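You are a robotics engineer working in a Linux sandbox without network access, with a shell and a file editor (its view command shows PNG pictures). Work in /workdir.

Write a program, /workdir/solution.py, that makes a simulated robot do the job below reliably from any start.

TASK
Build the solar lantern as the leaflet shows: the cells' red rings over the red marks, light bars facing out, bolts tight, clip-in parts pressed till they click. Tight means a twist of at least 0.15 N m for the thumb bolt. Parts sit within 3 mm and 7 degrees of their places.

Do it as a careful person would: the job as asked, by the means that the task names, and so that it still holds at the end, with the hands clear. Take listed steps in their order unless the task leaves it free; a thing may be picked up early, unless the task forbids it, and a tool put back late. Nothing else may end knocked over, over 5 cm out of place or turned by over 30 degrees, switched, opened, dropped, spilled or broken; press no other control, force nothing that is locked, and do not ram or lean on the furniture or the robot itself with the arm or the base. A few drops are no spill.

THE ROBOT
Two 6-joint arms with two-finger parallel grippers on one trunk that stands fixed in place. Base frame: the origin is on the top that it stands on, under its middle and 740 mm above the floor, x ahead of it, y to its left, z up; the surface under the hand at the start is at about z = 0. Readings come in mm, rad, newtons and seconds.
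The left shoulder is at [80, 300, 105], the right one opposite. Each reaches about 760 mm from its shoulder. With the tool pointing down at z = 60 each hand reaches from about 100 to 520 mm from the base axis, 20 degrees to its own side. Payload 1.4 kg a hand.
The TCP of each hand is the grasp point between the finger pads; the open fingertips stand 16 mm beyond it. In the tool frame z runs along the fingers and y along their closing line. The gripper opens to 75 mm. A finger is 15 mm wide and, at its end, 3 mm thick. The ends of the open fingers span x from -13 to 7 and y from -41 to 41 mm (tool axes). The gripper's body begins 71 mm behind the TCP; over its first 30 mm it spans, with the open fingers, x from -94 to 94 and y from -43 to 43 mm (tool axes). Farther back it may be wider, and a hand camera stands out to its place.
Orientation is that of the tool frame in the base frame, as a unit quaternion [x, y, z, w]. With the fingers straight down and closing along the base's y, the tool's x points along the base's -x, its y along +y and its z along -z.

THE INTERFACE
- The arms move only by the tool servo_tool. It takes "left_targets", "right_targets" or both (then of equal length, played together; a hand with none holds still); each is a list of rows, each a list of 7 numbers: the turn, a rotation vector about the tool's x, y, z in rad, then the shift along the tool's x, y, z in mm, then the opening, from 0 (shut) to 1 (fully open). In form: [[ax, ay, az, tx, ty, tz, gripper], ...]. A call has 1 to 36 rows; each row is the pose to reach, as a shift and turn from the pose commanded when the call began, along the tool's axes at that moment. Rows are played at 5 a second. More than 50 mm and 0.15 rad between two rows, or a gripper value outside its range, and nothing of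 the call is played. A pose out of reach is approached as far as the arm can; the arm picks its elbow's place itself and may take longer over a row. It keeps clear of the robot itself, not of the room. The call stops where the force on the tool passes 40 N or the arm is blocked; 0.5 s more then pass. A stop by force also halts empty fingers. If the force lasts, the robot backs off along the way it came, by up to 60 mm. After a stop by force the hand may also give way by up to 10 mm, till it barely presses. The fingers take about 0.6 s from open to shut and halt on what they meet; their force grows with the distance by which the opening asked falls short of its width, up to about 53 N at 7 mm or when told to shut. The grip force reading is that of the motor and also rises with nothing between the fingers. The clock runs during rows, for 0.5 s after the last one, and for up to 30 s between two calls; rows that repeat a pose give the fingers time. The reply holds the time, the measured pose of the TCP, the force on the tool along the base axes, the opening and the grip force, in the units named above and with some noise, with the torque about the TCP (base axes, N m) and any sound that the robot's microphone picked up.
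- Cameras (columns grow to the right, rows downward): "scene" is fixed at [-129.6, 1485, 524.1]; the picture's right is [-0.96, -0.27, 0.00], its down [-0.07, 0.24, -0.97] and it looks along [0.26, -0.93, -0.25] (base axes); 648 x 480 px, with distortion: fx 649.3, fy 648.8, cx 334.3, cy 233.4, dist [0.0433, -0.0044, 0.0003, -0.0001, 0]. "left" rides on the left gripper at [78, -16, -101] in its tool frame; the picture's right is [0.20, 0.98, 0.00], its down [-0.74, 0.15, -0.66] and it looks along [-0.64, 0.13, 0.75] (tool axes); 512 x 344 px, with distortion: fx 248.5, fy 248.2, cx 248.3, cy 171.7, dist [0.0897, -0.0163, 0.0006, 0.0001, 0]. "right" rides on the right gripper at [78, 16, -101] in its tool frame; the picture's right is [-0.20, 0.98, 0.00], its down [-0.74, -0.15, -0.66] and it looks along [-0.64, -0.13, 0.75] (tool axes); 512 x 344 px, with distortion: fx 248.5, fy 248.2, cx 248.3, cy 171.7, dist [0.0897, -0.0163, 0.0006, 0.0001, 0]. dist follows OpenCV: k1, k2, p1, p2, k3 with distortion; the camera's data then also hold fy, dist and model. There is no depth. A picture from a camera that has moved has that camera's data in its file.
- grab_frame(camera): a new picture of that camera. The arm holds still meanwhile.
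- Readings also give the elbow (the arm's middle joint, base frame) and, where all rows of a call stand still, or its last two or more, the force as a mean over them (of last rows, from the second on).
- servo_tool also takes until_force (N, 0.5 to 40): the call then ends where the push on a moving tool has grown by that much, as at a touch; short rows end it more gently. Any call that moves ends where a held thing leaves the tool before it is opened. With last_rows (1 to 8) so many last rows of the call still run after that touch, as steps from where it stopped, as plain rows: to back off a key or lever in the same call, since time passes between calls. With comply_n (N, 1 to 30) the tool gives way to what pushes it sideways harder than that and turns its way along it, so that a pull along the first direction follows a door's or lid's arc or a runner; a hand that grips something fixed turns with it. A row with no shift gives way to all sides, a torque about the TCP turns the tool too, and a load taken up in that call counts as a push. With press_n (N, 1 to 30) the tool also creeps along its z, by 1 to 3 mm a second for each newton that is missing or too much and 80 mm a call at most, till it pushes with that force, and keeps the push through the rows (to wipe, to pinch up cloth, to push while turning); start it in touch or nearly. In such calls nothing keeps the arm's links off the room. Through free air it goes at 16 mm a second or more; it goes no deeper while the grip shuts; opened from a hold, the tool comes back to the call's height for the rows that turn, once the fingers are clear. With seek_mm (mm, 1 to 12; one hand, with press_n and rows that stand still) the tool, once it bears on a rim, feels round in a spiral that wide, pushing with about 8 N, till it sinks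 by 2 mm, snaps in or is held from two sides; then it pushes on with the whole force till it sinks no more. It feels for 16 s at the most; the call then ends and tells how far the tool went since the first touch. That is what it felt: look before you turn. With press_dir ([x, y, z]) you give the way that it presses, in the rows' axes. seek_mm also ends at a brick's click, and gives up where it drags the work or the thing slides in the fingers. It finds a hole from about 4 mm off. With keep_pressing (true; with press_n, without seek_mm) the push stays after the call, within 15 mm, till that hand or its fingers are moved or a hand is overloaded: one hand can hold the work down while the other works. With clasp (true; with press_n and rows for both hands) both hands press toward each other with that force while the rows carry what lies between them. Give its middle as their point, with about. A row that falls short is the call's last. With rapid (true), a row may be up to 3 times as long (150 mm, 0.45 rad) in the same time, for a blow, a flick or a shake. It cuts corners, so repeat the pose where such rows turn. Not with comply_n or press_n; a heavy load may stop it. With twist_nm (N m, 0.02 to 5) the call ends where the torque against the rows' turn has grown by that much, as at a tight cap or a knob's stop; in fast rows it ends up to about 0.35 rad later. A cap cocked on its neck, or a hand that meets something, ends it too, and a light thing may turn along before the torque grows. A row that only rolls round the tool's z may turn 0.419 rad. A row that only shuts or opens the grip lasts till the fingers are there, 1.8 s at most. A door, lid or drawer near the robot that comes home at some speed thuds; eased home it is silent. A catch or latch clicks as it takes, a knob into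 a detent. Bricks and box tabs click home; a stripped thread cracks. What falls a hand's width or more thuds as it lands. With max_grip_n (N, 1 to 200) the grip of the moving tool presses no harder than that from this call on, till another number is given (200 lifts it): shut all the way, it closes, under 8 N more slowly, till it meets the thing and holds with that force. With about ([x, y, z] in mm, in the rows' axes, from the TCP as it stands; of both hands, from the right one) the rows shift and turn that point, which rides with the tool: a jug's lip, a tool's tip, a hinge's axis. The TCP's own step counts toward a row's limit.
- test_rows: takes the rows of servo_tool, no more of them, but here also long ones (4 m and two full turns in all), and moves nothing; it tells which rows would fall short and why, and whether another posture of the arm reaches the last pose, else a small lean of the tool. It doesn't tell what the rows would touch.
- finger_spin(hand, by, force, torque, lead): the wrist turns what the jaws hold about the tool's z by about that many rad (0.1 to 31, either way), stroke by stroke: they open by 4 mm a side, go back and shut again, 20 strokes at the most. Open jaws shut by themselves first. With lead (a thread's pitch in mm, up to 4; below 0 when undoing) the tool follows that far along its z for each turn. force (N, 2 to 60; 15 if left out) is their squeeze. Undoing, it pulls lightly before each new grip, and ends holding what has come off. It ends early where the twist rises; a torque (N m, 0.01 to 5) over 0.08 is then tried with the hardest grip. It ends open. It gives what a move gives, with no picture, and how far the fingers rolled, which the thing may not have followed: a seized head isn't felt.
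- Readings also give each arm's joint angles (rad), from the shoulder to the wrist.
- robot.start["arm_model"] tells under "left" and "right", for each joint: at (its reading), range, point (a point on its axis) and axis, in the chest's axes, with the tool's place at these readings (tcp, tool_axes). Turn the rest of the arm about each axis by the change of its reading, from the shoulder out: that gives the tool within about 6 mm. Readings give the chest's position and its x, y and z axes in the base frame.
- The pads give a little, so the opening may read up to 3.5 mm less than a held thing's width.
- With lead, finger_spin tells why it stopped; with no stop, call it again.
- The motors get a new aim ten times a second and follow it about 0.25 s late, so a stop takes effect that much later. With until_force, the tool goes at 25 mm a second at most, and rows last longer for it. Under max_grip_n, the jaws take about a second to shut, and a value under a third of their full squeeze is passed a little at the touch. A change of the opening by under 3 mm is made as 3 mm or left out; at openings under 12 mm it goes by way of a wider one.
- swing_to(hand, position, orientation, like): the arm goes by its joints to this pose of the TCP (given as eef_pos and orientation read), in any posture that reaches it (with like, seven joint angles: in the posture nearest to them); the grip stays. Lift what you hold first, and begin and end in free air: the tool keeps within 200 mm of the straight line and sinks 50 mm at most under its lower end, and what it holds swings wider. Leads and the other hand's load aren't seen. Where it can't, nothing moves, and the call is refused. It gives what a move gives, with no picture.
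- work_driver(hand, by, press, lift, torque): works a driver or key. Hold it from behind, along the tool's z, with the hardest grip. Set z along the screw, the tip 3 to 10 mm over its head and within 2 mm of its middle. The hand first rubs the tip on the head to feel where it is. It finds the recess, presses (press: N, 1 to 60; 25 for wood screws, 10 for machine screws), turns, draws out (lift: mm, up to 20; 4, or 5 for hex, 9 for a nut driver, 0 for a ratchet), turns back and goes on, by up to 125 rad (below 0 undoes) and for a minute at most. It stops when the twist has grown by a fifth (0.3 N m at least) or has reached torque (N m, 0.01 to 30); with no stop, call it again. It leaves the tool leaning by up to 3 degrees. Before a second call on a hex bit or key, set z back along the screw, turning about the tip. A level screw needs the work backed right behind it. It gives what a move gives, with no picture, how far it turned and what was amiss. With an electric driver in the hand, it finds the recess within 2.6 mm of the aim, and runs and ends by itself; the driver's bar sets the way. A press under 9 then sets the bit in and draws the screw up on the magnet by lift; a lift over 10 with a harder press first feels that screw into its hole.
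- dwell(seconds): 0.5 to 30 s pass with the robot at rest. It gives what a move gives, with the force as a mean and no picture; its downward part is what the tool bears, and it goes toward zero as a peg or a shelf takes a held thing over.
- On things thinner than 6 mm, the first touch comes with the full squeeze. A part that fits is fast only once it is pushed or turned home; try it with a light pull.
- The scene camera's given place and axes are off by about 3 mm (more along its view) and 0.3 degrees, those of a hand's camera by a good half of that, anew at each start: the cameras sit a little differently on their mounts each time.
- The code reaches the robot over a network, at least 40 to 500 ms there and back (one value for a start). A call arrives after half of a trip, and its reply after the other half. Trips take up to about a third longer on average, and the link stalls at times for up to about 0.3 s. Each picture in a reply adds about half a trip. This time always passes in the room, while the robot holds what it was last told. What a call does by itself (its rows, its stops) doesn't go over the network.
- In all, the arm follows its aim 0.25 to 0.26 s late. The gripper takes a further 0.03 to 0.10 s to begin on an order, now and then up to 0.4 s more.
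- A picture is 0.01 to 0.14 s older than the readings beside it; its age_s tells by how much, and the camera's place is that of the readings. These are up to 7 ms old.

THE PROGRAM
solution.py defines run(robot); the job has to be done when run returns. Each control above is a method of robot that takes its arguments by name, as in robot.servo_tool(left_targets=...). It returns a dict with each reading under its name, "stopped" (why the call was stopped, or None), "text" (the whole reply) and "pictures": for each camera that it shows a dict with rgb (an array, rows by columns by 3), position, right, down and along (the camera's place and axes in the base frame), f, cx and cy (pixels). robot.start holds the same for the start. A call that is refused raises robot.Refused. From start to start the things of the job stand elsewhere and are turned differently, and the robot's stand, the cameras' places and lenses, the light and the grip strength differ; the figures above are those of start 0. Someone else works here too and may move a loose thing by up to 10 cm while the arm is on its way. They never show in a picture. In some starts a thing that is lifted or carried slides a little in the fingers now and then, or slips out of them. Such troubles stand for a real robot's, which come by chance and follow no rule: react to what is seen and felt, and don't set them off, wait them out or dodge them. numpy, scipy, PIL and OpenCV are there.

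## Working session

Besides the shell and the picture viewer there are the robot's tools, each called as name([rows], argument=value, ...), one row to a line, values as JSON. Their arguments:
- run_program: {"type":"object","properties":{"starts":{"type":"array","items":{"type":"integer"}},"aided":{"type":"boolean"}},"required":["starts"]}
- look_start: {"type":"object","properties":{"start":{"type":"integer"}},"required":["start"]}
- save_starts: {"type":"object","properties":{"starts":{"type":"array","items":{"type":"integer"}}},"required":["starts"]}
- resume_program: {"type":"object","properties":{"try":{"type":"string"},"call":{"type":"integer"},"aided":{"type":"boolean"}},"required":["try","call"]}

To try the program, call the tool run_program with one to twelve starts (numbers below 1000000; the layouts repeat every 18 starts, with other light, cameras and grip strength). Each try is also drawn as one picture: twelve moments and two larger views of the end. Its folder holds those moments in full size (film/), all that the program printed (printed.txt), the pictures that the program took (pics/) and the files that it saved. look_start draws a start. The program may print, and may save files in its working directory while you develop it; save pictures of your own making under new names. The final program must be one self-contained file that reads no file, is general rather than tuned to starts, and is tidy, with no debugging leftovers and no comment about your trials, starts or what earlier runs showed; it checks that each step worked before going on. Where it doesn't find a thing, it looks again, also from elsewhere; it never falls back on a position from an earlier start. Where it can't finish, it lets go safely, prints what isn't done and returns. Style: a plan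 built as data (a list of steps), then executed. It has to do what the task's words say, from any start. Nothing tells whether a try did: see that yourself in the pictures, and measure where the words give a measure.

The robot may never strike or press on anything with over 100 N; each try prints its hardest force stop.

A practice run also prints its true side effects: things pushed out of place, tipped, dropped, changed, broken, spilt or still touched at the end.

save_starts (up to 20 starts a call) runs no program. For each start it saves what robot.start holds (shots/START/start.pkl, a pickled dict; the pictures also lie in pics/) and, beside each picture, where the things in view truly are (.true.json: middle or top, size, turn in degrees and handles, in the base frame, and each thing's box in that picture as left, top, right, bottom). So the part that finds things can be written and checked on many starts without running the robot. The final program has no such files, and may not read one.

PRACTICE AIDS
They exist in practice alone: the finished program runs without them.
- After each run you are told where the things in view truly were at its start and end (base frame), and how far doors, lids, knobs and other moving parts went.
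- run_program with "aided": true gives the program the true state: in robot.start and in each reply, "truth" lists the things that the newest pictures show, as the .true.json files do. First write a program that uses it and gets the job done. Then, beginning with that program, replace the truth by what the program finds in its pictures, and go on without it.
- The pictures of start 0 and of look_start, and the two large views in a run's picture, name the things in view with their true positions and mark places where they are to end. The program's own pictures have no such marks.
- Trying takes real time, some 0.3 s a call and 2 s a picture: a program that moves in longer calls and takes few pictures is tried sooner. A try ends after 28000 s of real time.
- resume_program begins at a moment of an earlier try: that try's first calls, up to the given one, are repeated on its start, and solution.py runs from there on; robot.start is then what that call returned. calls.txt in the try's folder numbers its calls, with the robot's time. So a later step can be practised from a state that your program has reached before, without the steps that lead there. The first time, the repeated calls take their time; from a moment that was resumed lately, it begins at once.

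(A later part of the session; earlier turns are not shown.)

```bash
cd /workdir; cat src/70_bench.py src/55_eyes.py
```

```text
# ---------------------------------------------------------------- looking about and getting about

SURVEY = {  # swivel, radius and roll of each hand for the first look at the bench
    'left': [(45, 230, -50), (15, 290, 0), (30, 290, 50), (15, 230, 50), (-30, 170, -50), (-60, 230, 50), (-45, 290, 100)],
    'right': [(-30, 170, -50), (0, 230, -100), (15, 170, -50), (45, 290, -100), (15, 290, 0), (30, 230, 50), (-15, 170, 100)],
}
LOOSE_KINDS = ('deck', 'foot', 'roof', 'tray', 'pillar rack', 'bar rack', 'handle', 'disc', 'globe', 'core', 'stopper', 'knob')
IN_SEAT, ASKEW = spread_of(0.5, 0.5, 0.4, 0.7, 0.7, 1), spread_of(2, 2, 2, 3, 3, 3)
HALF_TURN = rot_z(180)


class Trouble(Exception):
    """The job cannot go on."""


class Bench:
    """The robot with all that it knows of the bench."""

    def __init__(self, robot):
        self.robot, self.belief, self.clutter = robot, Belief(), Clutter()
        left, right = self.arms = [Arm(robot, self.belief, side) for side in SURVEY]
        left.other, right.other = right, left
        self.things = [Thing(self.belief, kind) for kind in LOOSE_KINDS]
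        for holder in [self.one(kind) for kind in SEATS]:
            for kind, seat in SEATS[holder.kind]:
                self.things.append(Thing(self.belief, kind))
                self.things[-1].put(holder, seat, IN_SEAT)
                self.things[-1].homes = [(holder, seat)]
        for kind, seat in SPARE_SEATS.items():
            self.one(kind).homes = [(self.one('tray'), seat)]
        self.eyes = Eyes(self.belief, self.things)
        self.hazards, self.marks = [], []

    def one(self, kind):
        return next(thing for thing in self.things if thing.kind == kind)

    def family(self, thing):
        """A thing and all that it carries."""
        return [thing] + [each for other in self.things if other.parent is thing for each in self.family(other)]

    def lose(self, thing):
        for each in self.family(thing):
            each.known = False
        thing.lose()

    def room(self, *without):
        room = Room(self.clutter, [(thing.shape, thing.pose()) for thing in self.things
                                   if thing.known and thing not in without])
        room.hazards = self.hazards
        return room

    def load(self, arm):
        return arm.held and np.vstack([skin_balls(thing.shape, inv(arm.hand.pose()) @ thing.pose())
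                                       for thing in self.family(arm.held)])

    @staticmethod
    def rest_posture(arm, swivel=25):
        return posture(arm, -swivel * arm.sign, 210, 200, 20, 0)

    def go(self, arm, joints, opening, thorough):
        """Takes an arm to some joint readings round all that is known. None tells that there is no way."""
        room = self.room(*self.family(arm.held) if arm.held else ())
        route = Router(room, arm, joints, arm.width if arm.held else max(opening, arm.opening), self.load(arm)).find(thorough)
        if route is None:
            return None
        if arm.adrift:
            arm.anchor()
        return arm.follow(arm.joint_line(route), opening) and norm((arm.joints - joints) * SWEEP) < 15

    def park(self, arm, swivel=25):
        rest = self.rest_posture(arm, swivel)
        return norm(arm.joints - rest) > 0.1 and self.go(arm, rest, arm.opening, True) is not None

    def travel(self, arm, joints, opening=None, thorough=True):
        """Like go, but a free hand that is in the way makes room. Tells whether the arm got there."""
        opening = arm.opening if opening is None else opening
        for count in range(3):
            arrived = self.go(arm, joints, opening, thorough and count > 0)
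            if arrived:
                return True
            made_room = not arm.other.held and self.park(arm.other, 60 if count else 25)
            if arrived is None and not made_room and (count or not thorough):
                break
        return False

    def snap(self, arm):
        reply = self.robot.grab_frame(camera=arm.side)
        for each in self.arms:
            each.settle()
        return View(arm, reply['pictures'][arm.side])

    def view_of(self, arm, points, **wishes):
        """Takes a free hand's camera to where it sees some points. Gives the picture, or None."""
        for count, joints in enumerate(itertools.islice(viewpoints(self.room(), arm, points, **wishes), 6)):
            if self.travel(arm, joints, 0, thorough=count == 3):
                return self.snap(arm)
        return None

    def look_over(self):
        """Pictures of the whole bench, before anything is known of it."""
        views = []
        for arm in self.arms:
            arm.anchor()
            arm.follow(arm.joint_line([arm.joints, posture(arm, arm.sign * arm.joints[0] / DEG, 240, 200, 15, 0)]), 0)
        for arm in self.arms:
            for swivel, radius, roll in SURVEY[arm.side]:
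                arm.follow(arm.joint_line([arm.joints, posture(arm, swivel, radius, 200, 15, roll)]))
                views.append(self.snap(arm))
            arm.follow(arm.joint_line([arm.joints, self.rest_posture(arm)]))
        return views

    def survey(self):
        views = self.look_over()
        for arm in self.arms:
            self.eyes.gauge(arm, np.mean([view.picture.rgb for view in views if view.arm is arm], 0), 0, (16, 12, 8, 5, 3))
            self.eyes.gauge(arm, self.robot.start['pictures'][arm.side]['rgb'], self.robot.start[arm.side + '_gripper_width'],
                            (8, 6, 4, 3))
        for kind in LOOSE_KINDS:
            self.find(views, self.one(kind), anyhow=False)
        for view in views:
            self.clutter.note(view, self.things)
        for thing in self.things:
            if thing.known:
                self.read_details(views, thing)
        return views

    def looks_of(self, thing):
        """A lantern shows its topmost plate, and a holder that has been half emptied shows its own grey."""
        family = self.family(thing)
        plates = [each for each in family[1:] if each.looks.paint == 'green']
        if plates:
            spot = apply(inv(thing.pose()) @ plates[-1].pose(), plates[-1].looks.spot)
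            return thing.looks._replace(paint='green', spot=spot, area=5000)
        if len(family) <= len(SEATS.get(thing.kind, ())):
            return thing.looks._replace(paint='grey', spot=thing.shape.high * EZ, area=3.5 * thing.shape.high[:2].prod())
        return thing.looks

    def find(self, views, thing, anyhow):
        """Looks in some pictures for a thing with all that it carries, lying as usual or anyhow."""
        for holder, seat in thing.homes:
            if holder.known:
                before = self.belief.save()
                thing.put(holder, seat, IN_SEAT)
                thing.known = True
                scores = [self.eyes.observe(view, thing, shaken=ASKEW) or 0 for view in self.eyes.best_views(views, thing, 3)]
                if scores and np.mean(scores) > 0.5:
                    return True
                self.belief.restore(before)
        family, own = self.family(thing), (thing.shape, thing.looks)
        thing.looks = self.looks_of(thing)
        thing.shape = Shape(*[solid.moved(inv(thing.pose()) @ each.pose()) for each in family for solid in each.shape.solids])
        for each in family:
            each.known = False
        found = self.eyes.find(views, thing, thing.looks.rests[:None if anyhow else 1], anyhow and len(family) == 1)
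        thing.shape, thing.looks = own
        for each in family:
            each.known = found
        return found

    def search_views(self, near):
        """Pictures of one patch of the bench after another, wherever a lost thing is then the likeliest to be."""
        spots = np.array(list(itertools.product(*[range(low, high, 30) for low, high in BENCH_AREA.T], [22.0])))
        ranges = cdist(spots, [arm.base[:3, 3] for arm in self.arms]).min(1)
        odds = 0.02 * (ranges > 65) * np.exp(-(ranges / 480) ** 4)
        if near is None:
            odds *= np.where(self.clutter.is_bare(spots), 0.2, 1)
        else:
            odds += 1 / (1 + (norm(spots[:, :2] - near[:2]) / 80) ** 2) ** 2
        apart, eyes = cdist(spots, spots), []
        for count in range(24):
            patch = np.flatnonzero(apart[np.argmax(np.exp(-(apart / 90) ** 2) @ odds)] < 125)
            points = spots[self.eyes.dice.choice(patch, 24, p=odds[patch] / odds[patch].sum())]
            odds[patch] *= 0.7
            for arm in sorted(self.arms, key=lambda arm: norm(arm.base[:3, 3] - points.mean(0))):
                view = not arm.held and self.view_of(arm, points, span=min(230 + 25 * count, 290), pitch=58, unlike=eyes[-2:])
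                if view:
                    eyes.append(view.camera()[:3, 3])
                    odds[view.shows(spots, self.room().scene, 20) & (norm(spots - eyes[-1]) < 430)] *= 0.25
                    yield view
                    break

    def locate(self, thing):
        """Looks for a thing from one place after another, and keeps off the places where it may stand."""
        if thing.last_seen is not None:
            height = max((each.pose()[2, 3] - thing.pose()[2, 3] + each.shape.high[2]) for each in self.family(thing))
            self.hazards = [(Shape(rod('dark', 200 + 2 * thing.shape.reach, 0, height)), shift(*thing.last_seen[:2]))]
        views = []
        for view in self.search_views(thing.last_seen):
            views.append(view)
            if not self.find(views[-3:], thing, anyhow=True):
                continue
            points = apply(thing.pose(), spread_over(thing.shape.skin, 30))
            views += filter(None, [self.view_of(view.arm, points, span=210, pitch=48, unlike=[view.camera()[:3, 3]])])
            if self.find(views[-3:], thing, anyhow=True):
                self.read_details(views, thing)
                for each in self.family(thing):
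                    self.clutter.excuse(each)
                break
        self.hazards = []
        return thing.known

    def read_details(self, views, thing):
        """Settles which way round a thing lies, and where the foot has its red marks. Tells whether it was mistaken."""
        if thing.kind == 'deck':
            thing.lead += sum(self.eyes.port_lead(view, thing) for view in self.eyes.best_views(views, thing, 3))
        if thing.kind in ('cell', 'bar'):
            turned, lead = self.eyes.prefer(views, thing, [(thing.shape, UPRIGHT), (thing.shape, HALF_TURN)])
            thing.lead += -lead if turned else lead
        if thing.lead < -0.02:
            thing.turn_about(HALF_TURN)
            thing.lead *= -1
            return True
        if thing.kind == 'foot' and len(self.family(thing)) == 1:
            self.marks = []
            for y in CELL_YS:
                places = [(CELL_X + way * MARK_OFFSET, y) for way in (1, -1)]
                self.marks.append(places[self.eyes.prefer(views, thing, [(foot_shape([xy]), UPRIGHT) for xy in places])[0]])
            thing.shape = foot_shape(self.marks)
        return False
# ---------------------------------------------------------------- seeing

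BENCH_AREA = np.array([(-50, -520), (660, 760)])
GAUGE_SLACK = spread_of(0.25, 0.25, 0.4, 0, 0, 0)


def level_doubt(place, across, height, tilt, heading):
    """A covariance in a thing's own axes from deviations along and about the bench's axes."""
    back = adjoint(pose(place[:3, :3].T))
    return back @ spread_of(across, across, height, tilt, tilt, heading) @ back.T


class Thing(Frame):
    def __init__(self, belief, kind):
        super().__init__(belief, None, np.eye(4), np.zeros((6, 6)))
        self.kind, self.shape, self.looks = kind, SHAPES[kind], LOOKS[kind]
        self.known = self.built = self.sought = False
        self.last_seen = None
        self.homes, self.tried = [], []
        self.lead = 0.0  # how much the pictures favour this way round over the other

    def middle(self):
        return apply(self.pose(), self.shape.middle)

    def facing(self):
        return self.pose()[:3, :3] @ FACES[self.kind] if self.kind in FACES else None

    def edge_on(self, eye):
        return self.kind in FACES and abs(self.facing() @ unit(eye - self.middle())) < 0.3

    def has_paint(self, paint):
        nearest = np.argmin([[norm(tint(solid.colour) - tint(np.array(colour))) for colour in PALETTE.values()]
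                             for solid in self.shape.solids], 1)
        return list(PALETTE).index(paint) in nearest

    def lay(self, place, across, heading, propped=False):
        """Puts the thing flat on the bench, or else propped up by something."""
        self.put(None, place, level_doubt(place, across, *((11, 17) if propped else (0.1, 0.12)), heading))
        self.known = True

    def lose(self):
        self.put(None, self.pose(), np.zeros((6, 6)))
        self.known = self.built = self.sought = False
        self.last_seen, self.lead = self.middle(), 0.0


def hand_shapes(tool, width):
    return [(FINGERS[0], tool @ shift(y=-width / 2)), (FINGERS[1], tool @ shift(y=width / 2)), (RAIL, tool)]


class View:
    """A hand camera's picture, with the state of the arms."""

    def __init__(self, arm, data):
        self.arm, self.picture, self.width, self.joints = arm, Picture(data), arm.width, arm.joints
        self.other_arm = arm.other.balls(arm.other.joints, arm.other.width)
        self.other_hand = hand_shapes(arm.other.hand.pose(), arm.other.width)
        for shape, place in hand_shapes(np.eye(4), self.width):
            self.picture.hidden |= self.picture.silhouette(shape, inv(arm.camera.local) @ place, 2)

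    def camera(self):
        self.arm.settle(self.joints)
        return self.arm.camera.pose()

    def scene(self, thing, things):
        """What the camera has before it, with the given thing first."""
        others = [(other.shape, other.pose()) for other in things if other.known and other is not thing]
        return [(thing.shape, thing.pose())] + others + hand_shapes(self.arm.hand.pose(), self.width) + self.other_hand

    def in_sight(self, points, border):
        ahead = apply(inv(self.camera()), points)
        pixels = self.picture.project(ahead)
        return self.picture.shows(pixels, border) & ~self.picture.at(self.picture.hidden, pixels) & (ahead[:, 2] > 0.5 * norm(ahead))

    def shows(self, points, scene, border=4):
        """Which points are in the picture with nothing of a scene before them."""
        eye = self.camera()[:3, 3]
        return self.in_sight(points, border) & (trace(scene, eye, unit(points - eye))[0] > norm(points - eye) - 4)

    def share_in_sight(self, shape, place):
        return self.in_sight(apply(place, shape.skin), 4).mean()


class Eyes:
    def __init__(self, belief, things):
        self.belief, self.things = belief, things
        self.dice = np.random.default_rng(1)

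    def gauge(self, arm, rgb, width, reaches):
        """Finds how a camera sits on its hand by the fingers' outline in its picture."""
        image = cv2.GaussianBlur(np.asarray(rgb, np.float32), (0, 0), 1.0)
        lines = [(np.linspace(a, b, count + 2)[1:-1] + EY * width / 2) * (1, side, 1) for side in (1, -1)
                 for a, b, count in zip(FINGER_EDGE, FINGER_EDGE[1:], (2, 8, 14))]
        points, tangents = np.vstack(lines), np.vstack([np.gradient(line, axis=0) for line in lines])
        given = mount = arm.camera.local
        prior = np.linalg.inv(self.belief.doubt(arm.camera, arm.hand))
        for reach in reaches:
            ahead = apply(inv(mount), points)
            pixels = arm.lens.project(ahead)
            normals = unit(arm.lens.project(ahead + 0.01 * tangents @ mount[:3, :3]) - pixels)[:, ::-1] * (1, -1)
            line = pixels[:, None] + np.arange(-reach, reach + 0.1, TAP)[:, None] * normals[:, None]
            slopes = norm(np.gradient(lookup(image, line, cv2.INTER_CUBIC), axis=1))
            misses = peak_at(slopes, slopes[:, 1:-1].argmax(1) + 1) * TAP - reach
            pull = np.einsum('pak,pk->pa', arm.lens.project(ahead[:, None] - 0.01 * np.eye(3)) - pixels[:, None], normals) * 100
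            jacobian = np.c_[pull, np.cross(ahead, pull)]
            weights = 3 / (1 + (4 * misses / reach) ** 2) ** 2
            information, pull = (jacobian.T * weights) @ jacobian, jacobian.T @ (weights * misses)
            seen = mount @ step_of(np.linalg.solve(information + 1e-3 * prior, pull))
            mount = mount @ step_of(np.linalg.solve(information + prior, pull + prior @ twist_of(inv(mount) @ given)))
        self.belief.learn(arm.camera, arm.hand, seen, information @ np.linalg.inv(np.eye(6) + GAUGE_SLACK @ information))

    def fit(self, view, thing, doubt=None):
        """Fits a thing near its believed place. Gives the fit and a score from 0 to 1; None if it is out of sight."""
        camera = view.camera()
        scene = view.scene(thing, self.things)
        doubt = self.belief.doubt(thing, view.arm.camera) if doubt is None else doubt
        outline = Outline(view.picture, camera, scene, 3.0)
        if len(outline) < 10:
            return None, None
        twist, _ = rough_fit(outline, inv(camera) @ thing.pose(), doubt + self.slack(thing, camera, 1.5), self.dice)
        loose = 9 * doubt + self.slack(thing, camera, 8)
        fit = fine_fit(view.picture, camera, scene, thing.pose() @ step_of(twist), loose)
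        if fit is None:
            return None, None
        scene[0] = thing.shape, fit.place
        shades = (1,) if thing.parent is None else (1, 0.7, 0.45)
        return fit, np.sqrt(fit.edges * likeness(view.picture, camera, scene, shades))

    @staticmethod
    def slack(thing, camera, scale=1.0, depth=1.0):
        """The least doubt that one picture leaves about a thing."""
        toward = apply(inv(thing.pose()), camera[:3, 3]) - thing.shape.middle
        span, along = norm(toward), unit(toward)
        sways = np.cross(np.cross(np.eye(3)[:, None], thing.shape.skin - thing.shape.middle), along).reshape(3, -1)
        floor = spread_of(*[0.0006 * span] * 3, 0.12, 0.12, 0.12)
        floor[3:, 3:] += (0.00042 * span) ** 2 * len(thing.shape.skin) * np.linalg.inv(sways @ sways.T)
        floor[:3, :3] += np.outer(along, along) * (depth * span * (0.002 + 0.0003 * span / thing.shape.reach)) ** 2
        centre = adjoint(shift(*thing.shape.middle))
        return scale ** 2 * centre @ floor @ centre.T

    def accept(self, view, thing, fit, shaken=None):
        """Believes in a fit. If it comes as a surprise, the thing has moved, by no more than shaken allows."""
        camera = view.camera()
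        slack = self.slack(thing, camera, 3, 2) if thing.parent is view.arm.hand else self.slack(thing, camera)
        information = fit.information @ np.linalg.inv(np.eye(6) + slack @ fit.information)
        miss, doubt = twist_of(inv(thing.pose()) @ fit.place), self.belief.doubt(thing, view.arm.camera)

        def surprise(spread):
            return miss @ np.linalg.solve(np.eye(6) + information @ spread, information @ miss)

        if shaken is not None and surprise(doubt) > 30:
            if surprise(doubt + shaken) > 60:
                return False
            thing.loosen(shaken)
        self.belief.learn(thing, view.arm.camera, inv(camera) @ fit.place, information)
        return True

    def observe(self, view, thing, least=0.5, shaken=None):
        """Takes in what a picture shows of a thing. Gives the score, or None if the thing is out of sight."""
        if view.share_in_sight(thing.shape, thing.pose()) < 0.15 or thing.edge_on(view.camera()[:3, 3]):
            return None
        fit, score = self.fit(view, thing)
        if shaken is not None and fit and score < 0.6:
            other_fit, other_score = self.fit(view, thing, self.belief.doubt(thing, view.arm.camera) + shaken)
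            if other_fit and other_score > score + 0.08:
                fit, score = other_fit, other_score
        if fit and score >= least and not self.accept(view, thing, fit, shaken):
            return least - 0.05
        return score

    def seeds(self, view, thing, height, propped):
        """Patches of a thing's telling colour that no known thing explains: (merit, view, point)."""
        picture, camera, looks = view.picture, view.camera(), thing.looks
        mask = picture.painted(looks.paint) & ~picture.hidden
        for other in self.things:
            if other.known and (other.has_paint(looks.paint) or not (propped or other.kind == 'handle')):
                mask &= ~picture.silhouette(other.shape, inv(camera) @ other.pose(), 2)
        mask = cv2.morphologyEx(mask.astype(np.uint8), cv2.MORPH_CLOSE, np.ones((3, 3)))
        _, _, stats, centres = cv2.connectedComponentsWithStats(cv2.morphologyEx(mask, cv2.MORPH_OPEN, np.ones((2, 2))))
        if len(centres) < 2:
            return []
        ahead = picture.rays(centres[1:])
        rays = ahead @ camera[:3, :3].T
        span = (camera[2, 3] - height) / np.maximum(-rays[:, 2], 0.01)
        points = camera[:3, 3] + rays * span[:, None]
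        areas = stats[1:, cv2.CC_STAT_AREA] * (span / picture.focal[0]) ** 2 * ahead[:, 2] ** 3
        misfit = np.abs(np.log(areas / looks.area))
        valid = (misfit < 1.3) & (span < 620) & ((points[:, :2] > BENCH_AREA[0]) & (points[:, :2] < BENCH_AREA[1])).all(1)
        seeds, own, bench = [], picture.painted(looks.paint), picture.painted('table')
        for k in np.flatnonzero(valid):
            left, top, width, depth = stats[k + 1, :4] + (-5, -5, 10, 10)
            around = np.s_[max(top, 0):top + depth, max(left, 0):left + width]
            on_bench = bench[around].sum() / max(1, (~own[around]).sum())
            seeds.append((2 * on_bench - misfit[k] - span[k] / 300, view, points[k]))
        return seeds

    def guess(self, view, thing, rest, point, propped):
        """Tries a thing in every heading with its telling colour at a point. Gives the best (score, fit)."""
        camera, looks = view.camera(), thing.looks
        upright = rest[2, 2] ** 2 > 0.9
        circle = 360 if not upright else 360 // looks.turns if looks.turns else 1
        trials = []
        for heading in range(0, circle, 30):
            place = rot_z(heading) @ rest
            place[:2, 3] = point[:2] - apply(place, looks.spot)[:2]
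            thing.lay(place, 100, 12 if circle > 1 else 0.1, propped)
            doubt = self.belief.doubt(thing, view.arm.camera)
            ray = unit(apply(inv(place), camera[:3, 3]) - looks.spot)
            bearing = (np.eye(3) - np.outer(ray, ray)) @ adjoint(inv(shift(*looks.spot)))[:3]
            noise = np.eye(3) * (2 + 0.15 * thing.shape.reach) ** 2
            doubt -= doubt @ bearing.T @ np.linalg.solve(bearing @ doubt @ bearing.T + noise, bearing @ doubt)
            outline = Outline(view.picture, camera, view.scene(thing, ()), 4.0)
            if len(outline) >= 8:
                twist, merit = rough_fit(outline, inv(camera) @ place, doubt, self.dice)
                trials.append((merit, place, twist, doubt))
        best = 0.0, None, None
        for _, place, twist, doubt in sorted(trials, key=lambda trial: -trial[0])[:3]:
            thing.local = place @ step_of(twist)
            fit, score = self.fit(view, thing, 0.06 * doubt)
            if fit and score > best[0] and view.share_in_sight(thing.shape, fit.place) > 0.55:
                best = score, fit, place
        thing.known = False
        return best

    def has_room(self, thing):
        """Whether a thing can be where it is believed to be, not sunk in the bench or in another thing."""
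        skin = apply(thing.pose(), thing.shape.skin)
        depths = [other.shape.distance(apply(inv(other.pose()), skin)) for other in self.things
                  if other.known and other is not thing]
        return np.mean(np.min([skin[:, 2] + 4] + depths, 0) < -1) < 0.12

    def adopt(self, views, view, thing, fit, place, propped):
        """Believes in a fit, and gives the thing's scores in the other pictures that show it."""
        guess = rot_z(yaw_of(fit.place @ inv(place))) @ place
        guess[:2, 3] = fit.place[:2, 3]
        thing.lay(fit.place if propped else guess, 60, 20, propped)
        self.accept(view, thing, fit)
        scores = []
        for other in views:
            span = norm(other.camera()[:3, 3] - thing.middle())
            if other is not view and span < 520 and other.share_in_sight(thing.shape, thing.pose()) > 0.6:
                scores.append(self.observe(other, thing))
        return [score for score in scores if score is not None]

    def find(self, views, thing, rests, anyhow):
        """Looks in the pictures for a thing that lies on the bench in one of some ways, or anyhow near those."""
        thing.known = False
        best, before = (0.58, None), self.belief.save()
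        for propped in (False, True) if anyhow else (False,):
            lays = [shift(z=thing.shape.floor(rest) + 10 * propped) @ rest for rest in rests]
            seeds = [(*seed, lay) for lay in lays for view in views
                     for seed in self.seeds(view, thing, apply(lay, thing.looks.spot)[2], propped)]
            tried = []
            for _, view, point, lay in sorted(seeds, key=lambda seed: -seed[0]):
                if best[0] > 0.7 + 0.04 * anyhow or len(tried) >= (4 if propped else 14) * len(rests):
                    break
                if sum(norm(point - other) < 25 for other, way in tried if way is lay) >= 2:
                    continue
                tried.append((point, lay))
                score, fit, place = self.guess(view, thing, lay, point, propped)
                scores = [score] + (self.adopt(views, view, thing, fit, place, propped) if score > 0.58 else [])
                merit = (sum(scores) + 0.3) / (len(scores) + 0.6) - 0.04 * propped
                if merit > best[0] and self.has_room(thing):
                    best = merit, self.belief.save()
                self.belief.restore(before)
        if best[1]:
            self.belief.restore(best[1])
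        return thing.known

    def prefer(self, views, thing, options):
        """Picks the (shape, turn) that the pictures show among look-alikes. Gives its number and its lead."""
        errors = np.zeros(len(options))
        for view in self.best_views(views, thing, 3):
            fit, score = self.fit(view, thing)
            if not fit or score < 0.4:
                continue
            picture, camera, others = view.picture, view.camera(), view.scene(thing, self.things)[1:]
            pixels = pixels_around(picture, thing.shape, inv(camera) @ fit.place, 5000)
            tints = np.array([tint(expected_colours(picture, camera, [(shape, fit.place @ way)] + others, pixels)[0])
                              for shape, way in options])
            telling = norm(tints - tints.mean(0)).max(0) > 0.07
            misses = norm(tints - picture.at(picture.tints, pixels))[:, telling]
            errors += np.minimum(misses, 0.8).sum(1) / (telling.sum() + 10)
        order = np.argsort(errors)
        return order[0], errors[order[1]] - errors[order[0]]

    def port_lead(self, view, deck):
        """How much a picture favours the deck's lying as believed: the port is wider than the hole at its other end."""
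        fit, score = self.fit(view, deck)
        if not fit or score < 0.4:
            return 0.0
        camera, lead = view.camera(), 0.0
        scene = [(deck.shape, fit.place)] + view.scene(deck, self.things)[1:]
        for end in (-1, 1):
            points = apply(fit.place, np.array([(38 * end + x, y, 20.5) for y in (-5.2, 5.2, -9.5, 9.5) for x in (-1.2, 0, 1.2)]))
            toward = camera[:3, 3] - points.mean(0)
            if view.shows(points, scene).all() and unit(toward) @ fit.place[:3, 2] > 0.45:
                pixels = view.picture.project(apply(inv(camera), points))
                inside, beside = np.log(lookup(view.picture.rgb, pixels.reshape(2, -1, 2)) + 32)
                lead -= end * np.clip(norm(inside - beside).mean() - 0.25, -0.25, 0.25) * min(1, 200 / norm(toward))
        return lead

    @staticmethod
    def best_views(views, thing, count):
        shares = [(view.share_in_sight(thing.shape, thing.pose()), view) for view in views]
        shares = [(norm(view.camera()[:3, 3] - thing.middle()) / share, view) for share, view in shares
                  if share > 0.5 and not thing.edge_on(view.camera()[:3, 3])]
        return [view for span, view in sorted(shares, key=lambda pair: pair[0])[:count] if span < 600]
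```

```bash
cd /workdir; cat src/83_fitting.py src/80_plan.py src/78_sites.py; cat dev/dbg.py
```

```text
# ---------------------------------------------------------------- fitting a held part

SEARCH = [0.55 * np.sqrt(k) * np.array([np.cos(2.4 * k), np.sin(2.4 * k)]) for k in range(15)]
LET_GO = spread_of(0.7, 0.7, 3, 2, 2, 2)
FELT_KINDS = ('stopper', 'knob')  # too small for the hand's own camera to tell how far out they sit


class Fitting:
    """A held part on its way into its seat. Heights are those of the part over its seat."""

    def __init__(self, builder, step, move):
        self.builder, self.step, self.move = builder, step, move
        self.arm, self.part = move.arm, move.arm.held
        self.clicks_before = builder.clicks()
        self.twin = nearest_twin(step.kind, builder.goal(step), move.place.tool @ self.part.local)
        self.host = builder.placed[step.host][0]
        self.seat = inv(self.host.pose()) @ self.goal()
        self.askew = 0.0
        self.aloft = move.place.extra > step.clip + 4  # the fingers have no room to lead the part all the way

    def goal(self):
        return self.builder.goal(self.step) @ self.twin

    def tool(self, height, aside=(0, 0)):
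        return shift(*aside, height) @ self.goal() @ rot_z(self.askew) @ inv(self.part.local)

    def offset(self):
        return self.part.pose()[:3, 3] - self.goal()[:3, 3]

    def clicked(self):
        return self.step.clip > 0 and self.builder.clicks() > self.clicks_before

    def doubt(self):
        """How unsure the place of the part over its seat is, sideways, in mm."""
        rows = self.part.pose()[:2, :3]
        doubt = self.builder.belief.doubt(self.part, self.host)[:3, :3]
        return np.sqrt(np.linalg.eigvalsh(rows @ doubt @ rows.T)[-1])

    def sight(self, helper):
        """Looks at the part and at the lantern with both hands' cameras."""
        builder, arm, part = self.builder, self.arm, self.part
        view = builder.snap(arm)
        for each in (view, helper) if helper else (view,):
            builder.see_lantern(each, self.step)
        builder.see_held(view, part, helper)
        slid = twist_of(part.local @ arm.hold)
        if builder.read_details([view, helper or view], part) or norm(slid[:3]) > 5 or abs(slid[4]) > 8 * DEG:
            self.withdraw()
            raise Setback(f'the {part.kind} does not lie in the fingers as planned')

    def withdraw(self):
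        self.arm.slide_to(raised(self.arm.hand.pose(), max(self.step.entry + 12 - self.offset()[2], 1)), 5)

    def approach(self):
        builder, arm, step, part = self.builder, self.arm, self.step, self.part
        if not builder.travel(arm, arm.joints_for(self.tool(step.entry + 12))):
            raise Setback('no way to the lantern')
        end = spread_over(part.shape.skin[part.shape.skin[:, 2] < part.shape.low[2] + 50], 20)
        eyes = [arm.camera.pose()[:3, 3]]
        for _ in range(3):
            points = np.vstack([apply(part.pose(), end), apply(raised(self.goal(), step.entry - 10), end)])
            self.sight(builder.view_of(arm.other, points, pitch=30, unlike=eyes, facing=part.facing()))
            eyes = eyes[1:] + [arm.other.camera.pose()[:3, 3]]
            if self.doubt() < 0.8:
                break
        arm.slide_to(self.tool(step.entry + 4), 4)
        self.sight(builder.snap(arm.other))

    def lower(self, aside, lowest):
        """Lets the part down in short strokes till it bears on something. Gives its height there."""
        height = self.offset()[2]
        while True:
            self.arm.slide_to(self.tool(max(height - 8.5, lowest - (3.5 if self.aloft else 5)), aside), 2.2, free=False)
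            before, height = height, self.offset()[2]
            if height <= lowest or height > before - 5:
                return height

    def feel(self):
        """Sets the part on the rim beside its seat, which tells how it sits in the fingers."""
        belief, part, entry = self.builder.belief, self.part, self.step.entry
        aside = 4.5 * self.builder.foot.pose()[:2, 1]
        self.arm.slide_to(self.tool(entry + 5, aside), 3)
        miss = entry - self.lower(aside, entry - 6)
        if abs(miss) < 5:
            up, ray = part.pose()[2, :3], unit(apply(inv(part.pose()), self.arm.camera.pose()[:3, 3]))
            part.loosen(block_diag(miss ** 2 * np.outer(ray, ray), np.zeros((3, 3))))
            belief.learn(part, self.host, inv(self.host.pose()) @ raised(part.pose(), miss),
                         block_diag(np.outer(up, up) / 0.7 ** 2, np.zeros((3, 3))))
        self.arm.slide_to(raised(self.arm.hand.pose(), 5), 3)

    def astray(self):
        """A bar can go down outside its slot without meeting anything."""
        return self.step.kind == 'bar' and self.offset() @ self.part.facing() > 1.3

    def insert(self):
        """Tries one spot after another, wherever the part catches, till it is down as far as it goes without force."""
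        step, arm = self.step, self.arm
        lowest = max(self.move.place.extra, step.clip)
        lowest += np.clip((step.entry - lowest) / 2, 1.5, 4 if step.clip or self.aloft else 2.5)
        caught, drift = step.entry, np.zeros(2)
        self.part.homes.append((self.host, self.seat))
        if step.kind in FELT_KINDS:
            self.feel()
        for count, spot in enumerate(SEARCH):
            aside = spot - np.clip(drift, -2, 2)
            if LOOKS[step.kind].turns and count > 1:
                self.askew = (-1) ** count * 0.2 * norm(spot) / norm(self.part.shape.high[:2]) / DEG
            arm.slide_to(self.tool(caught + 2.5, aside), 3)
            if count % 4 == 3:
                self.sight(self.builder.snap(arm.other))
            arm.home_on(self.tool(caught + 2.5, aside), 0.6, 1)
            caught = self.lower(aside, lowest)
            drift = 0.6 * drift + 0.2 * (self.offset()[:2] - aside)
            if self.astray():
                caught = step.entry
            elif caught <= max(lowest, 1.15 * step.drop) or self.clicked():
                return
        self.withdraw()
        raise Setback(f'the {step.kind} does not go in')

    def hover(self):
        """Where the fingers cannot lead a part into its seat, they hold it over it, just clear of touching."""
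        height, aside = self.lower((0, 0), 0) + 1.5, np.zeros(2)
        self.arm.slide_to(self.tool(height + 1), 2)
        self.sight(self.builder.snap(self.arm.other))
        for count in range(24):
            if norm(self.offset()[:2]) < 0.45 + 0.025 * count and -1 < self.offset()[2] - height < 2:
                break
            self.arm.slide_to(self.tool(height + 5, aside), 3)
            self.arm.slide_to(self.tool(height + 0.3, aside), 2, free=False)
            aside -= 0.35 * self.offset()[:2]

    def release(self):
        builder, step, arm, part, move = self.builder, self.step, self.arm, self.part, self.move
        if step.press and move.place.extra <= 0.7 * step.clip:
            for force in (step.press, step.press + 6) if step.clip else (step.press,):
                if not self.clicked():
                    builder.push(arm, force, apply(part.local, part.shape.low * EZ))
        part.put(self.host, self.seat, LET_GO)
        builder.let_go(arm, move.place.opening, move.back)

    def inspect(self, afresh):
        """Looks at the part where it should sit, from elsewhere too if need be. Tells whether it was seen."""
        builder, part = self.builder, self.part
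        arms = [self.arm, self.arm.other]
        eyes, scores = [arm.camera.pose()[:3, 3] for arm in arms if afresh], [0]
        for count, arm in enumerate(2 * arms):
            points = apply(part.pose(), spread_over(part.shape.skin, 30))
            stay = count < 2 and not afresh
            view = builder.snap(arm) if stay else builder.view_of(arm, points, pitch=35, unlike=eyes, facing=part.facing())
            if view:
                eyes.append(view.camera()[:3, 3])
                try:
                    builder.see_lantern(view, self.step)
                    scores.append(builder.eyes.observe(view, part, 0.38) or 0)
                except Setback:
                    builder.recover()
            if count and max(scores) > 0.5:
                break
        return max(scores) > (0.48 if self.step.kind == 'bar' else 0.38) and self.offset()[2] > -4

    def misfit(self):
        """How far the part is beside its seat, and how high over it at the most."""
        shifts = apply(self.part.pose(), self.part.shape.skin) - apply(self.goal(), self.part.shape.skin)
        return norm(self.offset()[:2]), max(self.offset()[2], 0.7 * shifts[:, 2].max())

    def secure(self):
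        """Presses the part till it clicks or sits. If two looks show it askew, it has to be taken up again."""
        builder, step, part = self.builder, self.step, self.part
        pokes, doubted = 0, False
        while not self.clicked():
            seen = self.inspect(doubted)
            beside, over = self.misfit()
            if seen and beside < 2.8 and over < 2.4 and not step.clip:
                return
            if seen and step.press and pokes < 3 and beside < (2.1 if step.clip else 4) - 0.5 * pokes:
                builder.poke(apply(part.pose(), part.shape.high * EZ), step.press + 4 * pokes)
                part.loosen(LET_GO)
                pokes += 1
            elif not doubted:
                part.put(self.host, self.seat, 2 * LET_GO)
                doubted = True
            elif seen:
                raise Setback(f'the {part.kind} does not sit right')
            else:
                builder.lose(part)
                raise Setback(f'the {part.kind} is not in its place')
        part.put(self.host, self.seat, IN_SEAT)

    def run(self):
        self.approach()
        self.hover() if self.move.place.extra > self.step.entry else self.insert()
        self.release()
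        self.secure()
        self.part.built = True
        self.builder.placed[self.step.name] = self.part, self.builder.seat_of(self.step) @ self.twin
# ---------------------------------------------------------------- the plan

# seat: the part's pose in the foot's frame. entry, clip: the heights over the seat at which it first meets what takes it
# and at which its clip stops it. drop: how far over the seat it may be let go. press: the push that sends it home, in N.
Step = namedtuple('Step', 'name kind host seat entry clip drop press')
# twist: in N m, with room for the joints' friction.
Tighten = namedtuple('Tighten', 'name host twist')
PLAN = [
    Step('first cell', 'cell', 'foot', shift(CELL_X, CELL_YS[0], 14.7), 9, 5, 3, 16),
    Step('second cell', 'cell', 'foot', shift(CELL_X, CELL_YS[1], 14.7), 9, 5, 3, 16),
    Step('dimmer board', 'board', 'foot', shift(38, 0, 12.2), 3, 0, 1, 8),
    Step('deck', 'deck', 'foot', shift(0, 0, 15), 31, 0, 0, 8),
    Step('port stopper', 'stopper', 'deck', shift(-38, 0, 29.6), 5.8, 2.3, 0, 22),
    Step('dimmer knob', 'knob', 'deck', shift(38, 0, 36.5), 9.7, 2, 0, 22),
    Step('lamp core', 'core', 'deck', shift(0, 0, 39.7), 14.3, 0, 0, 8),
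    *[Step(f'light bar {k + 1}', 'bar', 'lamp core', rot_z(90 * k) @ shift(0, -11.05, 44), 33.7, 0, 22, 0) for k in range(4)],
    Step('globe', 'globe', 'deck', shift(0, 0, 35.4), 60.6, 0, 0, 0),
    Step('mirror disc', 'disc', 'globe', shift(0, 0, 100.4), 9, 0, 0, 0),
    *[Step(f'pillar {k + 1}', 'pillar', 'deck', shift(x, 0, 35.4), 7.7, 0, 0, 0) for k, x in enumerate(BOLT_XS)],
    Step('roof', 'roof', 'deck', shift(0, 0, 117.5), 6, 0, 0, 8),
    *[Step(f'thumb bolt {k + 1}', 'bolt', 'roof', shift(x, 0, 12), 121.5, 0, 0, 0) for k, x in enumerate(BOLT_XS)],
    *[Tighten(f'tightening thumb bolt {k}', f'thumb bolt {k}', 0.3) for k in (1, 2)],
    Step('solar panel', 'panel', 'roof', shift(0, 0, 131.9), 1.6, 1, 5, 22),
    Step('handle', 'handle', 'roof', shift(0, 0, 133.5), 7.6, 2, 3, 22),
]
# ---------------------------------------------------------------- choosing places on the bench

REGRASP, HANDOVER = 6.0, 16.0  # what it costs to change the grip on the bench and in the air
SPARE_PLACES = [(x, y) for x in range(180, 461, 56) for y in range(-330, 451, 60)]
LAYS = {'stopper': [UPRIGHT, rot_y(5), rot_y(9)]}  # how a part is let go on the bench, if not as it usually lies


def lying(shape, way):
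    """A shape's pose when it is turned in some way and touches the bench."""
    return shift(z=shape.floor(way)) @ way


def settled(shape, place):
    """The pose that a shape comes to when it is let go on the bench with a small tilt."""
    up = place[2, :3]
    face = np.eye(3)[np.argmax(np.abs(up))] * np.sign(up[np.argmax(np.abs(up))])
    out = place @ pose(turn(unit(np.cross(face, up)) * np.arccos(min(1.0, face @ up))))
    out[2, 3] = shape.floor(out)
    return out


def shoves(shape, place):
    """Ways of pushing a thing along the bench: where a finger starts, its stroke, and about where the thing ends."""
    middle = apply(place, shape.middle)
    skin = apply(place, shape.skin) - middle
    ways = [sign * unit(axis * (1, 1, 0)) for axis in place[:3, :3].T if abs(axis[2]) < 0.5 for sign in (1, -1)]
    for length, share, way, run_up in itertools.product((40, 65), (0.75, -0.75, 0), ways, (14, 26)):
        side = np.cross(EZ, way)
        lever, hold = share * (skin @ side).max(), (shape.reach / 2) ** 2
        step = length / (lever ** 2 + hold)
        start = middle * (1, 1, 0) + lever * side + ((skin @ way).min() - run_up) * way
        yield start, (length + run_up - 6) * way, shift(*middle + step * hold * way) @ spin(2, -step * lever) @ shift(*-middle) @ place


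def free_spots(room, shape, rest, places, headings, clear=14):
    """Poses on the bare bench at which a shape has room, and a cost for what stands near them."""
    spots = np.array([shift(x, y) @ rot_z(heading) for x, y in places for heading in headings])
    skin = spread_over(apply(rest, shape.skin), 80)
    skin[:, 2] = 0
    bare = room.clutter.is_bare(carried(spots, np.c_[skin, skin[:, 2]])[..., :3].reshape(-1, 3)).reshape(len(spots), -1)
    gaps = room.gaps(carried(spots, np.c_[skin + 22 * EZ, np.full(len(skin), 8)]), floor=False)
    low = room.gaps(carried(spots, np.c_[skin + 6 * EZ, np.zeros(len(skin))]), floor=False)
    rows = (low > clear) & (gaps > clear - 8) & (bare.mean(1) > 0.3)
    funnel = [(*apply(rest, shape.middle)[:2], z, radius) for z, radius in ((45, 70), (100, 100), (160, 130))]
    crowding = sum(np.maximum(10 - room.gaps(carried(spots[rows], [ball]), floor=False), 0) for ball in funnel)
    return spots[rows], crowding / 25 + (FAR - low[rows]) / 4


def table_grasps(arm, kind, grasps, rest):
    """The grasps' costs with the part lying free on the bench."""
    tools = rest @ some_twins(kind) @ grasps.tool[:, None]
    gaps = Room(None, []).gaps(carried(tools, hand_balls(arm.sign, grasps.width[:, None] + 10)))
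    return gap_costs(gaps, 0.8).min(1)
import pickle,os,io,time,zlib,traceback
np.set_printoptions(precision=1,suppress=True,linewidth=200)
DBG={'n':0,'robot':None,'t0':time.time(),'seen':[],'b':None,'mute':0,'truth':{}}
def fmt(x):
    if isinstance(x,np.ndarray): return str(x).replace('  ',' ').replace('[ ','[')
    if isinstance(x,(float,np.floating)): return f'{x:.2f}'
    if isinstance(x,(list,tuple)) and not hasattr(x,'_fields'): return '['+' '.join(map(fmt,x))+']'
    if isinstance(x,Move):
        f=lambda o:f'lean {np.degrees(np.arccos(min(1,-o.tool[2,2]))):.0f} x{o.extra:.0f} o{o.opening:.0f} c{o.cost:.1f}' if o else '-'
        return f'{x.arm.side} c{x.cost:.1f} w{x.width:.0f} | {f(x.pick)} | {f(x.place)}'
    if isinstance(x,Thing): return x.kind
    if isinstance(x,Arm): return x.side
    return str(x)
def twd(m): t=twist_of(m); return np.r_[t[:3],t[3:]/DEG]
def now(): return DBG['robot'].count+DBG['n'] if DBG['robot'] else 0
def dbg(tag,*a):
    flush()
    with open('dbg.txt','a') as f: print(now(),tag,*map(fmt,a),file=f)
def flush():
    seen,DBG['seen']=DBG['seen'],[]; b=DBG['b']
    for view in dict.fromkeys(s[0] for s in seen):
        own=[s for s in seen if s[0] is view]; things=[s[1] for s in own]; os.makedirs('ov',exist_ok=True)
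        pickle.dump(dict(arm=view.arm.side,cam=own[-1][4],width=view.width,hand=own[-1][5],other=view.other_hand_state,pic=view.call,
            things=[(t.kind,p,t in things,None) for t,p in own[-1][6]],doubts=[(s[1].kind,s[7],s[8]) for s in own],
            lens=(view.picture.focal,view.picture.centre,view.picture.dist),last=own[-1][9]),open(f'ov/{view.call:04d}_{view.arm.side[0]}_{now()-view.call}.pkl','wb'))
        with open('dbg.txt','a') as f: print(view.call,'see',view.arm.side[0],'; '.join(f"{s[1].kind} {fmt(s[2])}"+(f" {fmt(s[3])}" if s[3] is not None and (norm(s[3][:3])>0.9 or norm(s[3][3:])>1.5) else '') for s in own),file=f)
class Rec:
    "logs every call"
    def __init__(s,robot): s.r=robot; s.start=robot.start; s.Refused=robot.Refused; s.log=[]; s.count=0; DBG['robot']=s; s.note(robot.start)
    def note(s,r):
        if r.get('truth'): DBG['truth']=r['truth']
    def __getattr__(s,name):
        if name.startswith('__'): raise AttributeError(name)
        f=getattr(s.r,name)
        def g(**kw):
            flush(); s.count+=1
            try: r=f(**kw)
            except s.Refused as e: s.log.append((now(),name,kw,{'refused':str(e)})); dbg('REFUSED',name,e); raise
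            s.log.append((now(),name,kw,{k:v for k,v in r.items() if k!='pictures'})); s.note(r)
            x=[l for l in r['text'].split('\n') if l and not l.startswith(('time','left_','right_','chest','stops so far')) and 'joints allow' not in l]
            if x and name!='grab_frame': dbg('#',' | '.join(x)[:300])
            return r
        return g
    def save(s): flush(); pickle.dump(s.log,open('log.pkl','wb'))
class Pk(pickle.Pickler):
    def persistent_id(s,o):
        if isinstance(o,Rec): return ('robot',0)
        if isinstance(o,type) and globals().get(o.__name__) is o and o.__module__==Rec.__module__: return ('g',o.__name__)
        if isinstance(o,Shape):
            for k,v in SHAPES.items():
                if v is o: return ('shape',k)
        if isinstance(o,Looks):
            for k,v in LOOKS.items():
                if v is o: return ('looks',k)
        if isinstance(o,np.ndarray) and o.shape==GRID_SIZE: return ('none',0)
class Upk(pickle.Unpickler):
    def persistent_load(s,p): return DBG['robot'] if p[0]=='robot' else globals()[p[1]] if p[0]=='g' else SHAPES[p[1]] if p[0]=='shape' else LOOKS[p[1]] if p[0]=='looks' else None
def keep_state(b,tag):
    os.makedirs('st',exist_ok=True); f=io.BytesIO(); Pk(f).dump(b); open(f'st/{now():04d}.pkl','wb').write(zlib.compress(f.getvalue(),1))
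    dbg('STATE',tag,f"t={time.time()-DBG['t0']:.0f} cpu={time.process_time():.0f}")
def load_state(path):
    DBG['n']=int(os.path.basename(path)[:4]); b=DBG['b']=Upk(io.BytesIO(zlib.decompress(open(path,'rb').read()))).load()
    b.foot.shape=foot_shape(b.marks); vars(b).setdefault('setbacks',Counter())
    return b
def wrap_(owner,name,pre=None,post=None,mute=False):
    f=getattr(owner,name); static=isinstance(vars(owner).get(name),staticmethod)
    def g(*a,**k):
        c=pre and pre(*a,**k); DBG['mute']+=mute
        try: r=f(*a,**k)
        finally: DBG['mute']-=mute
        if post: post(c,r,*a,**k)
        return r
    setattr(owner,name,staticmethod(g) if static else g)
def true_of(thing):
    "truth beside belief, relative to the true foot"
    b=DBG['b']; T=DBG['truth']; key={'bolt':'thumb bolt'}.get(thing.kind,thing.kind)
    xs=[x for x in T if key in x['name'].split() or x['name'].endswith(key)]; xs=[x for x in xs if x['name'].endswith('rack')==thing.kind.endswith('rack')]
    if not xs: return 'no truth'
    x=min(xs,key=lambda x:norm(np.array(x['centre'])-thing.middle())); f=[x for x in T if x['name'].endswith('foot')]
    out=f"true {x['centre']} yaw {x['yaw']} tilt {x.get('tilt')} (belief {fmt(thing.middle())} {yaw_of(thing.pose()):.0f})"
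    if f and thing is not b.foot: out+=f" on foot {fmt(apply(inv(shift(*f[0]['centre'][:2])@rot_z(f[0]['yaw'])),x['centre']))}"
    return out
def patch():
    def view_post(c,r,s,arm,data): s.call=now(); s.other_hand_state=arm.other.hand.pose(),arm.other.width
    wrap_(View,'__init__',None,view_post)
    def ob_pre(s,view,thing,*a,**k): cam=view.camera(); return inv(cam)@thing.pose(),s.belief.doubt(thing,view.arm.camera)
    def ob_post(c,r,s,view,thing,*a,**k):
        if r is None or DBG['mute']: return
        cam=view.camera(); mid=shift(*thing.shape.middle)
        DBG['seen'].append((view,thing,r,twd(inv(c[0]@mid)@inv(cam)@thing.pose()@mid),cam,view.arm.hand.pose(),[(t,t.pose()) for t in s.things if t.known or t is thing],c[0],c[1],thing.pose()))
    wrap_(Eyes,'observe',ob_pre,ob_post)
    wrap_(Setback,'__init__',lambda s,*a:dbg('SETBACK',*a)); wrap_(Trouble,'__init__',lambda s,*a:dbg('TROUBLE',*a))
    wrap_(Bench,'find',None,lambda c,r,s,v,t,anyhow:(r or len(v)>5) and dbg('find',t,r,true_of(t) if r else '',t.pose()[2,:3] if r and anyhow else '') ,mute=True)
    wrap_(Bench,'locate',lambda s,t:dbg('LOCATE',t,t.last_seen,true_of(t)))
    wrap_(Bench,'read_details',None,lambda c,r,s,v,t:t.kind in('deck','cell','bar','foot') and (r or abs(t.lead)<0.1) and dbg('lead',t,t.lead,r,s.marks if t.kind=='foot' else ''))
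    wrap_(Bench,'travel',None,lambda c,r,s,arm,*a,**k:r or dbg('NO TRAVEL',arm))
    wrap_(Bench,'view_of',None,lambda c,r,s,arm,*a,**k:r or dbg('no view',arm))
    wrap_(Builder,'attempt',lambda s,name,*a:keep_state(s,'before '+name))
    wrap_(Builder,'relay',lambda s,p,st,direct:dbg('relay',p,direct),lambda c,r,*a,**k:r or dbg('NO RELAY'))
    wrap_(Hands,'hand_over',lambda s,g,t,place=None:dbg('hand over',g,len(t.cost),place is not None),lambda c,r,*a:r or dbg('NO HANDOVER'))
    wrap_(Builder,'shove',None,lambda c,r,s,p:(r or p.kind!='foot') and dbg('shove',p,r))
    wrap_(Builder,'plan_giving',None,lambda c,r,*a:dbg('giving',r))
    wrap_(Builder,'put_aside',lambda s,arm:dbg('put aside',arm,arm.held))
    wrap_(Builder,'lay_down',lambda s,m:dbg('lay down',m,m.place.tool[:3,3]))
    wrap_(Hands,'take',lambda s,p,m:dbg('take',p,m,true_of(p)),lambda c,r,s,p,m:dbg('held',f'w {m.arm.width:.1f}',true_of(p)))
    wrap_(Hands,'push',lambda arm,f,*a:arm.hand.pose(),lambda c,r,arm,f,*a:dbg('push',f,arm.hand.pose()[:3,3]-c[:3,3]))
    wrap_(Hands,'poke',lambda s,p,f:dbg('poke',f))
    wrap_(Fitting,'feel',lambda s:s.part.local,lambda c,r,s:dbg('felt',twd(inv(c)@s.part.local)))
    wrap_(Fitting,'insert',lambda s:dbg('insert','doubt',s.doubt()))
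    wrap_(Fitting,'lower',None,lambda c,r,s,aside,low:dbg('peck',np.array(aside),'->',twd(inv(s.goal())@s.part.pose()),'lowest',float(low)))
    wrap_(Fitting,'release',lambda s:dbg('release',twd(inv(s.goal())@s.part.pose())),lambda c,r,s:s.clicked() and dbg('clicked'))
    wrap_(Fitting,'misfit',None,lambda c,r,s:dbg('misfit',r,'click' if s.clicked() else '',true_of(s.part)))
    wrap_(Screwing,'__init__',None,lambda c,r,s,*a:dbg('screw',s.arm,len(s.tools),f'lean {np.degrees(np.arccos(-s.tools[0][2,2])):.0f}'))
    wrap_(Screwing,'sweep',None,lambda c,r,s:dbg('sweep',r,f'w {s.arm.width:.1f} head {s.head()[2,3]:.1f}',true_of(s.bolt).split('(')[0]))
    wrap_(Screwing,'tighten',None,lambda c,r,s:dbg('tighten',r))
```

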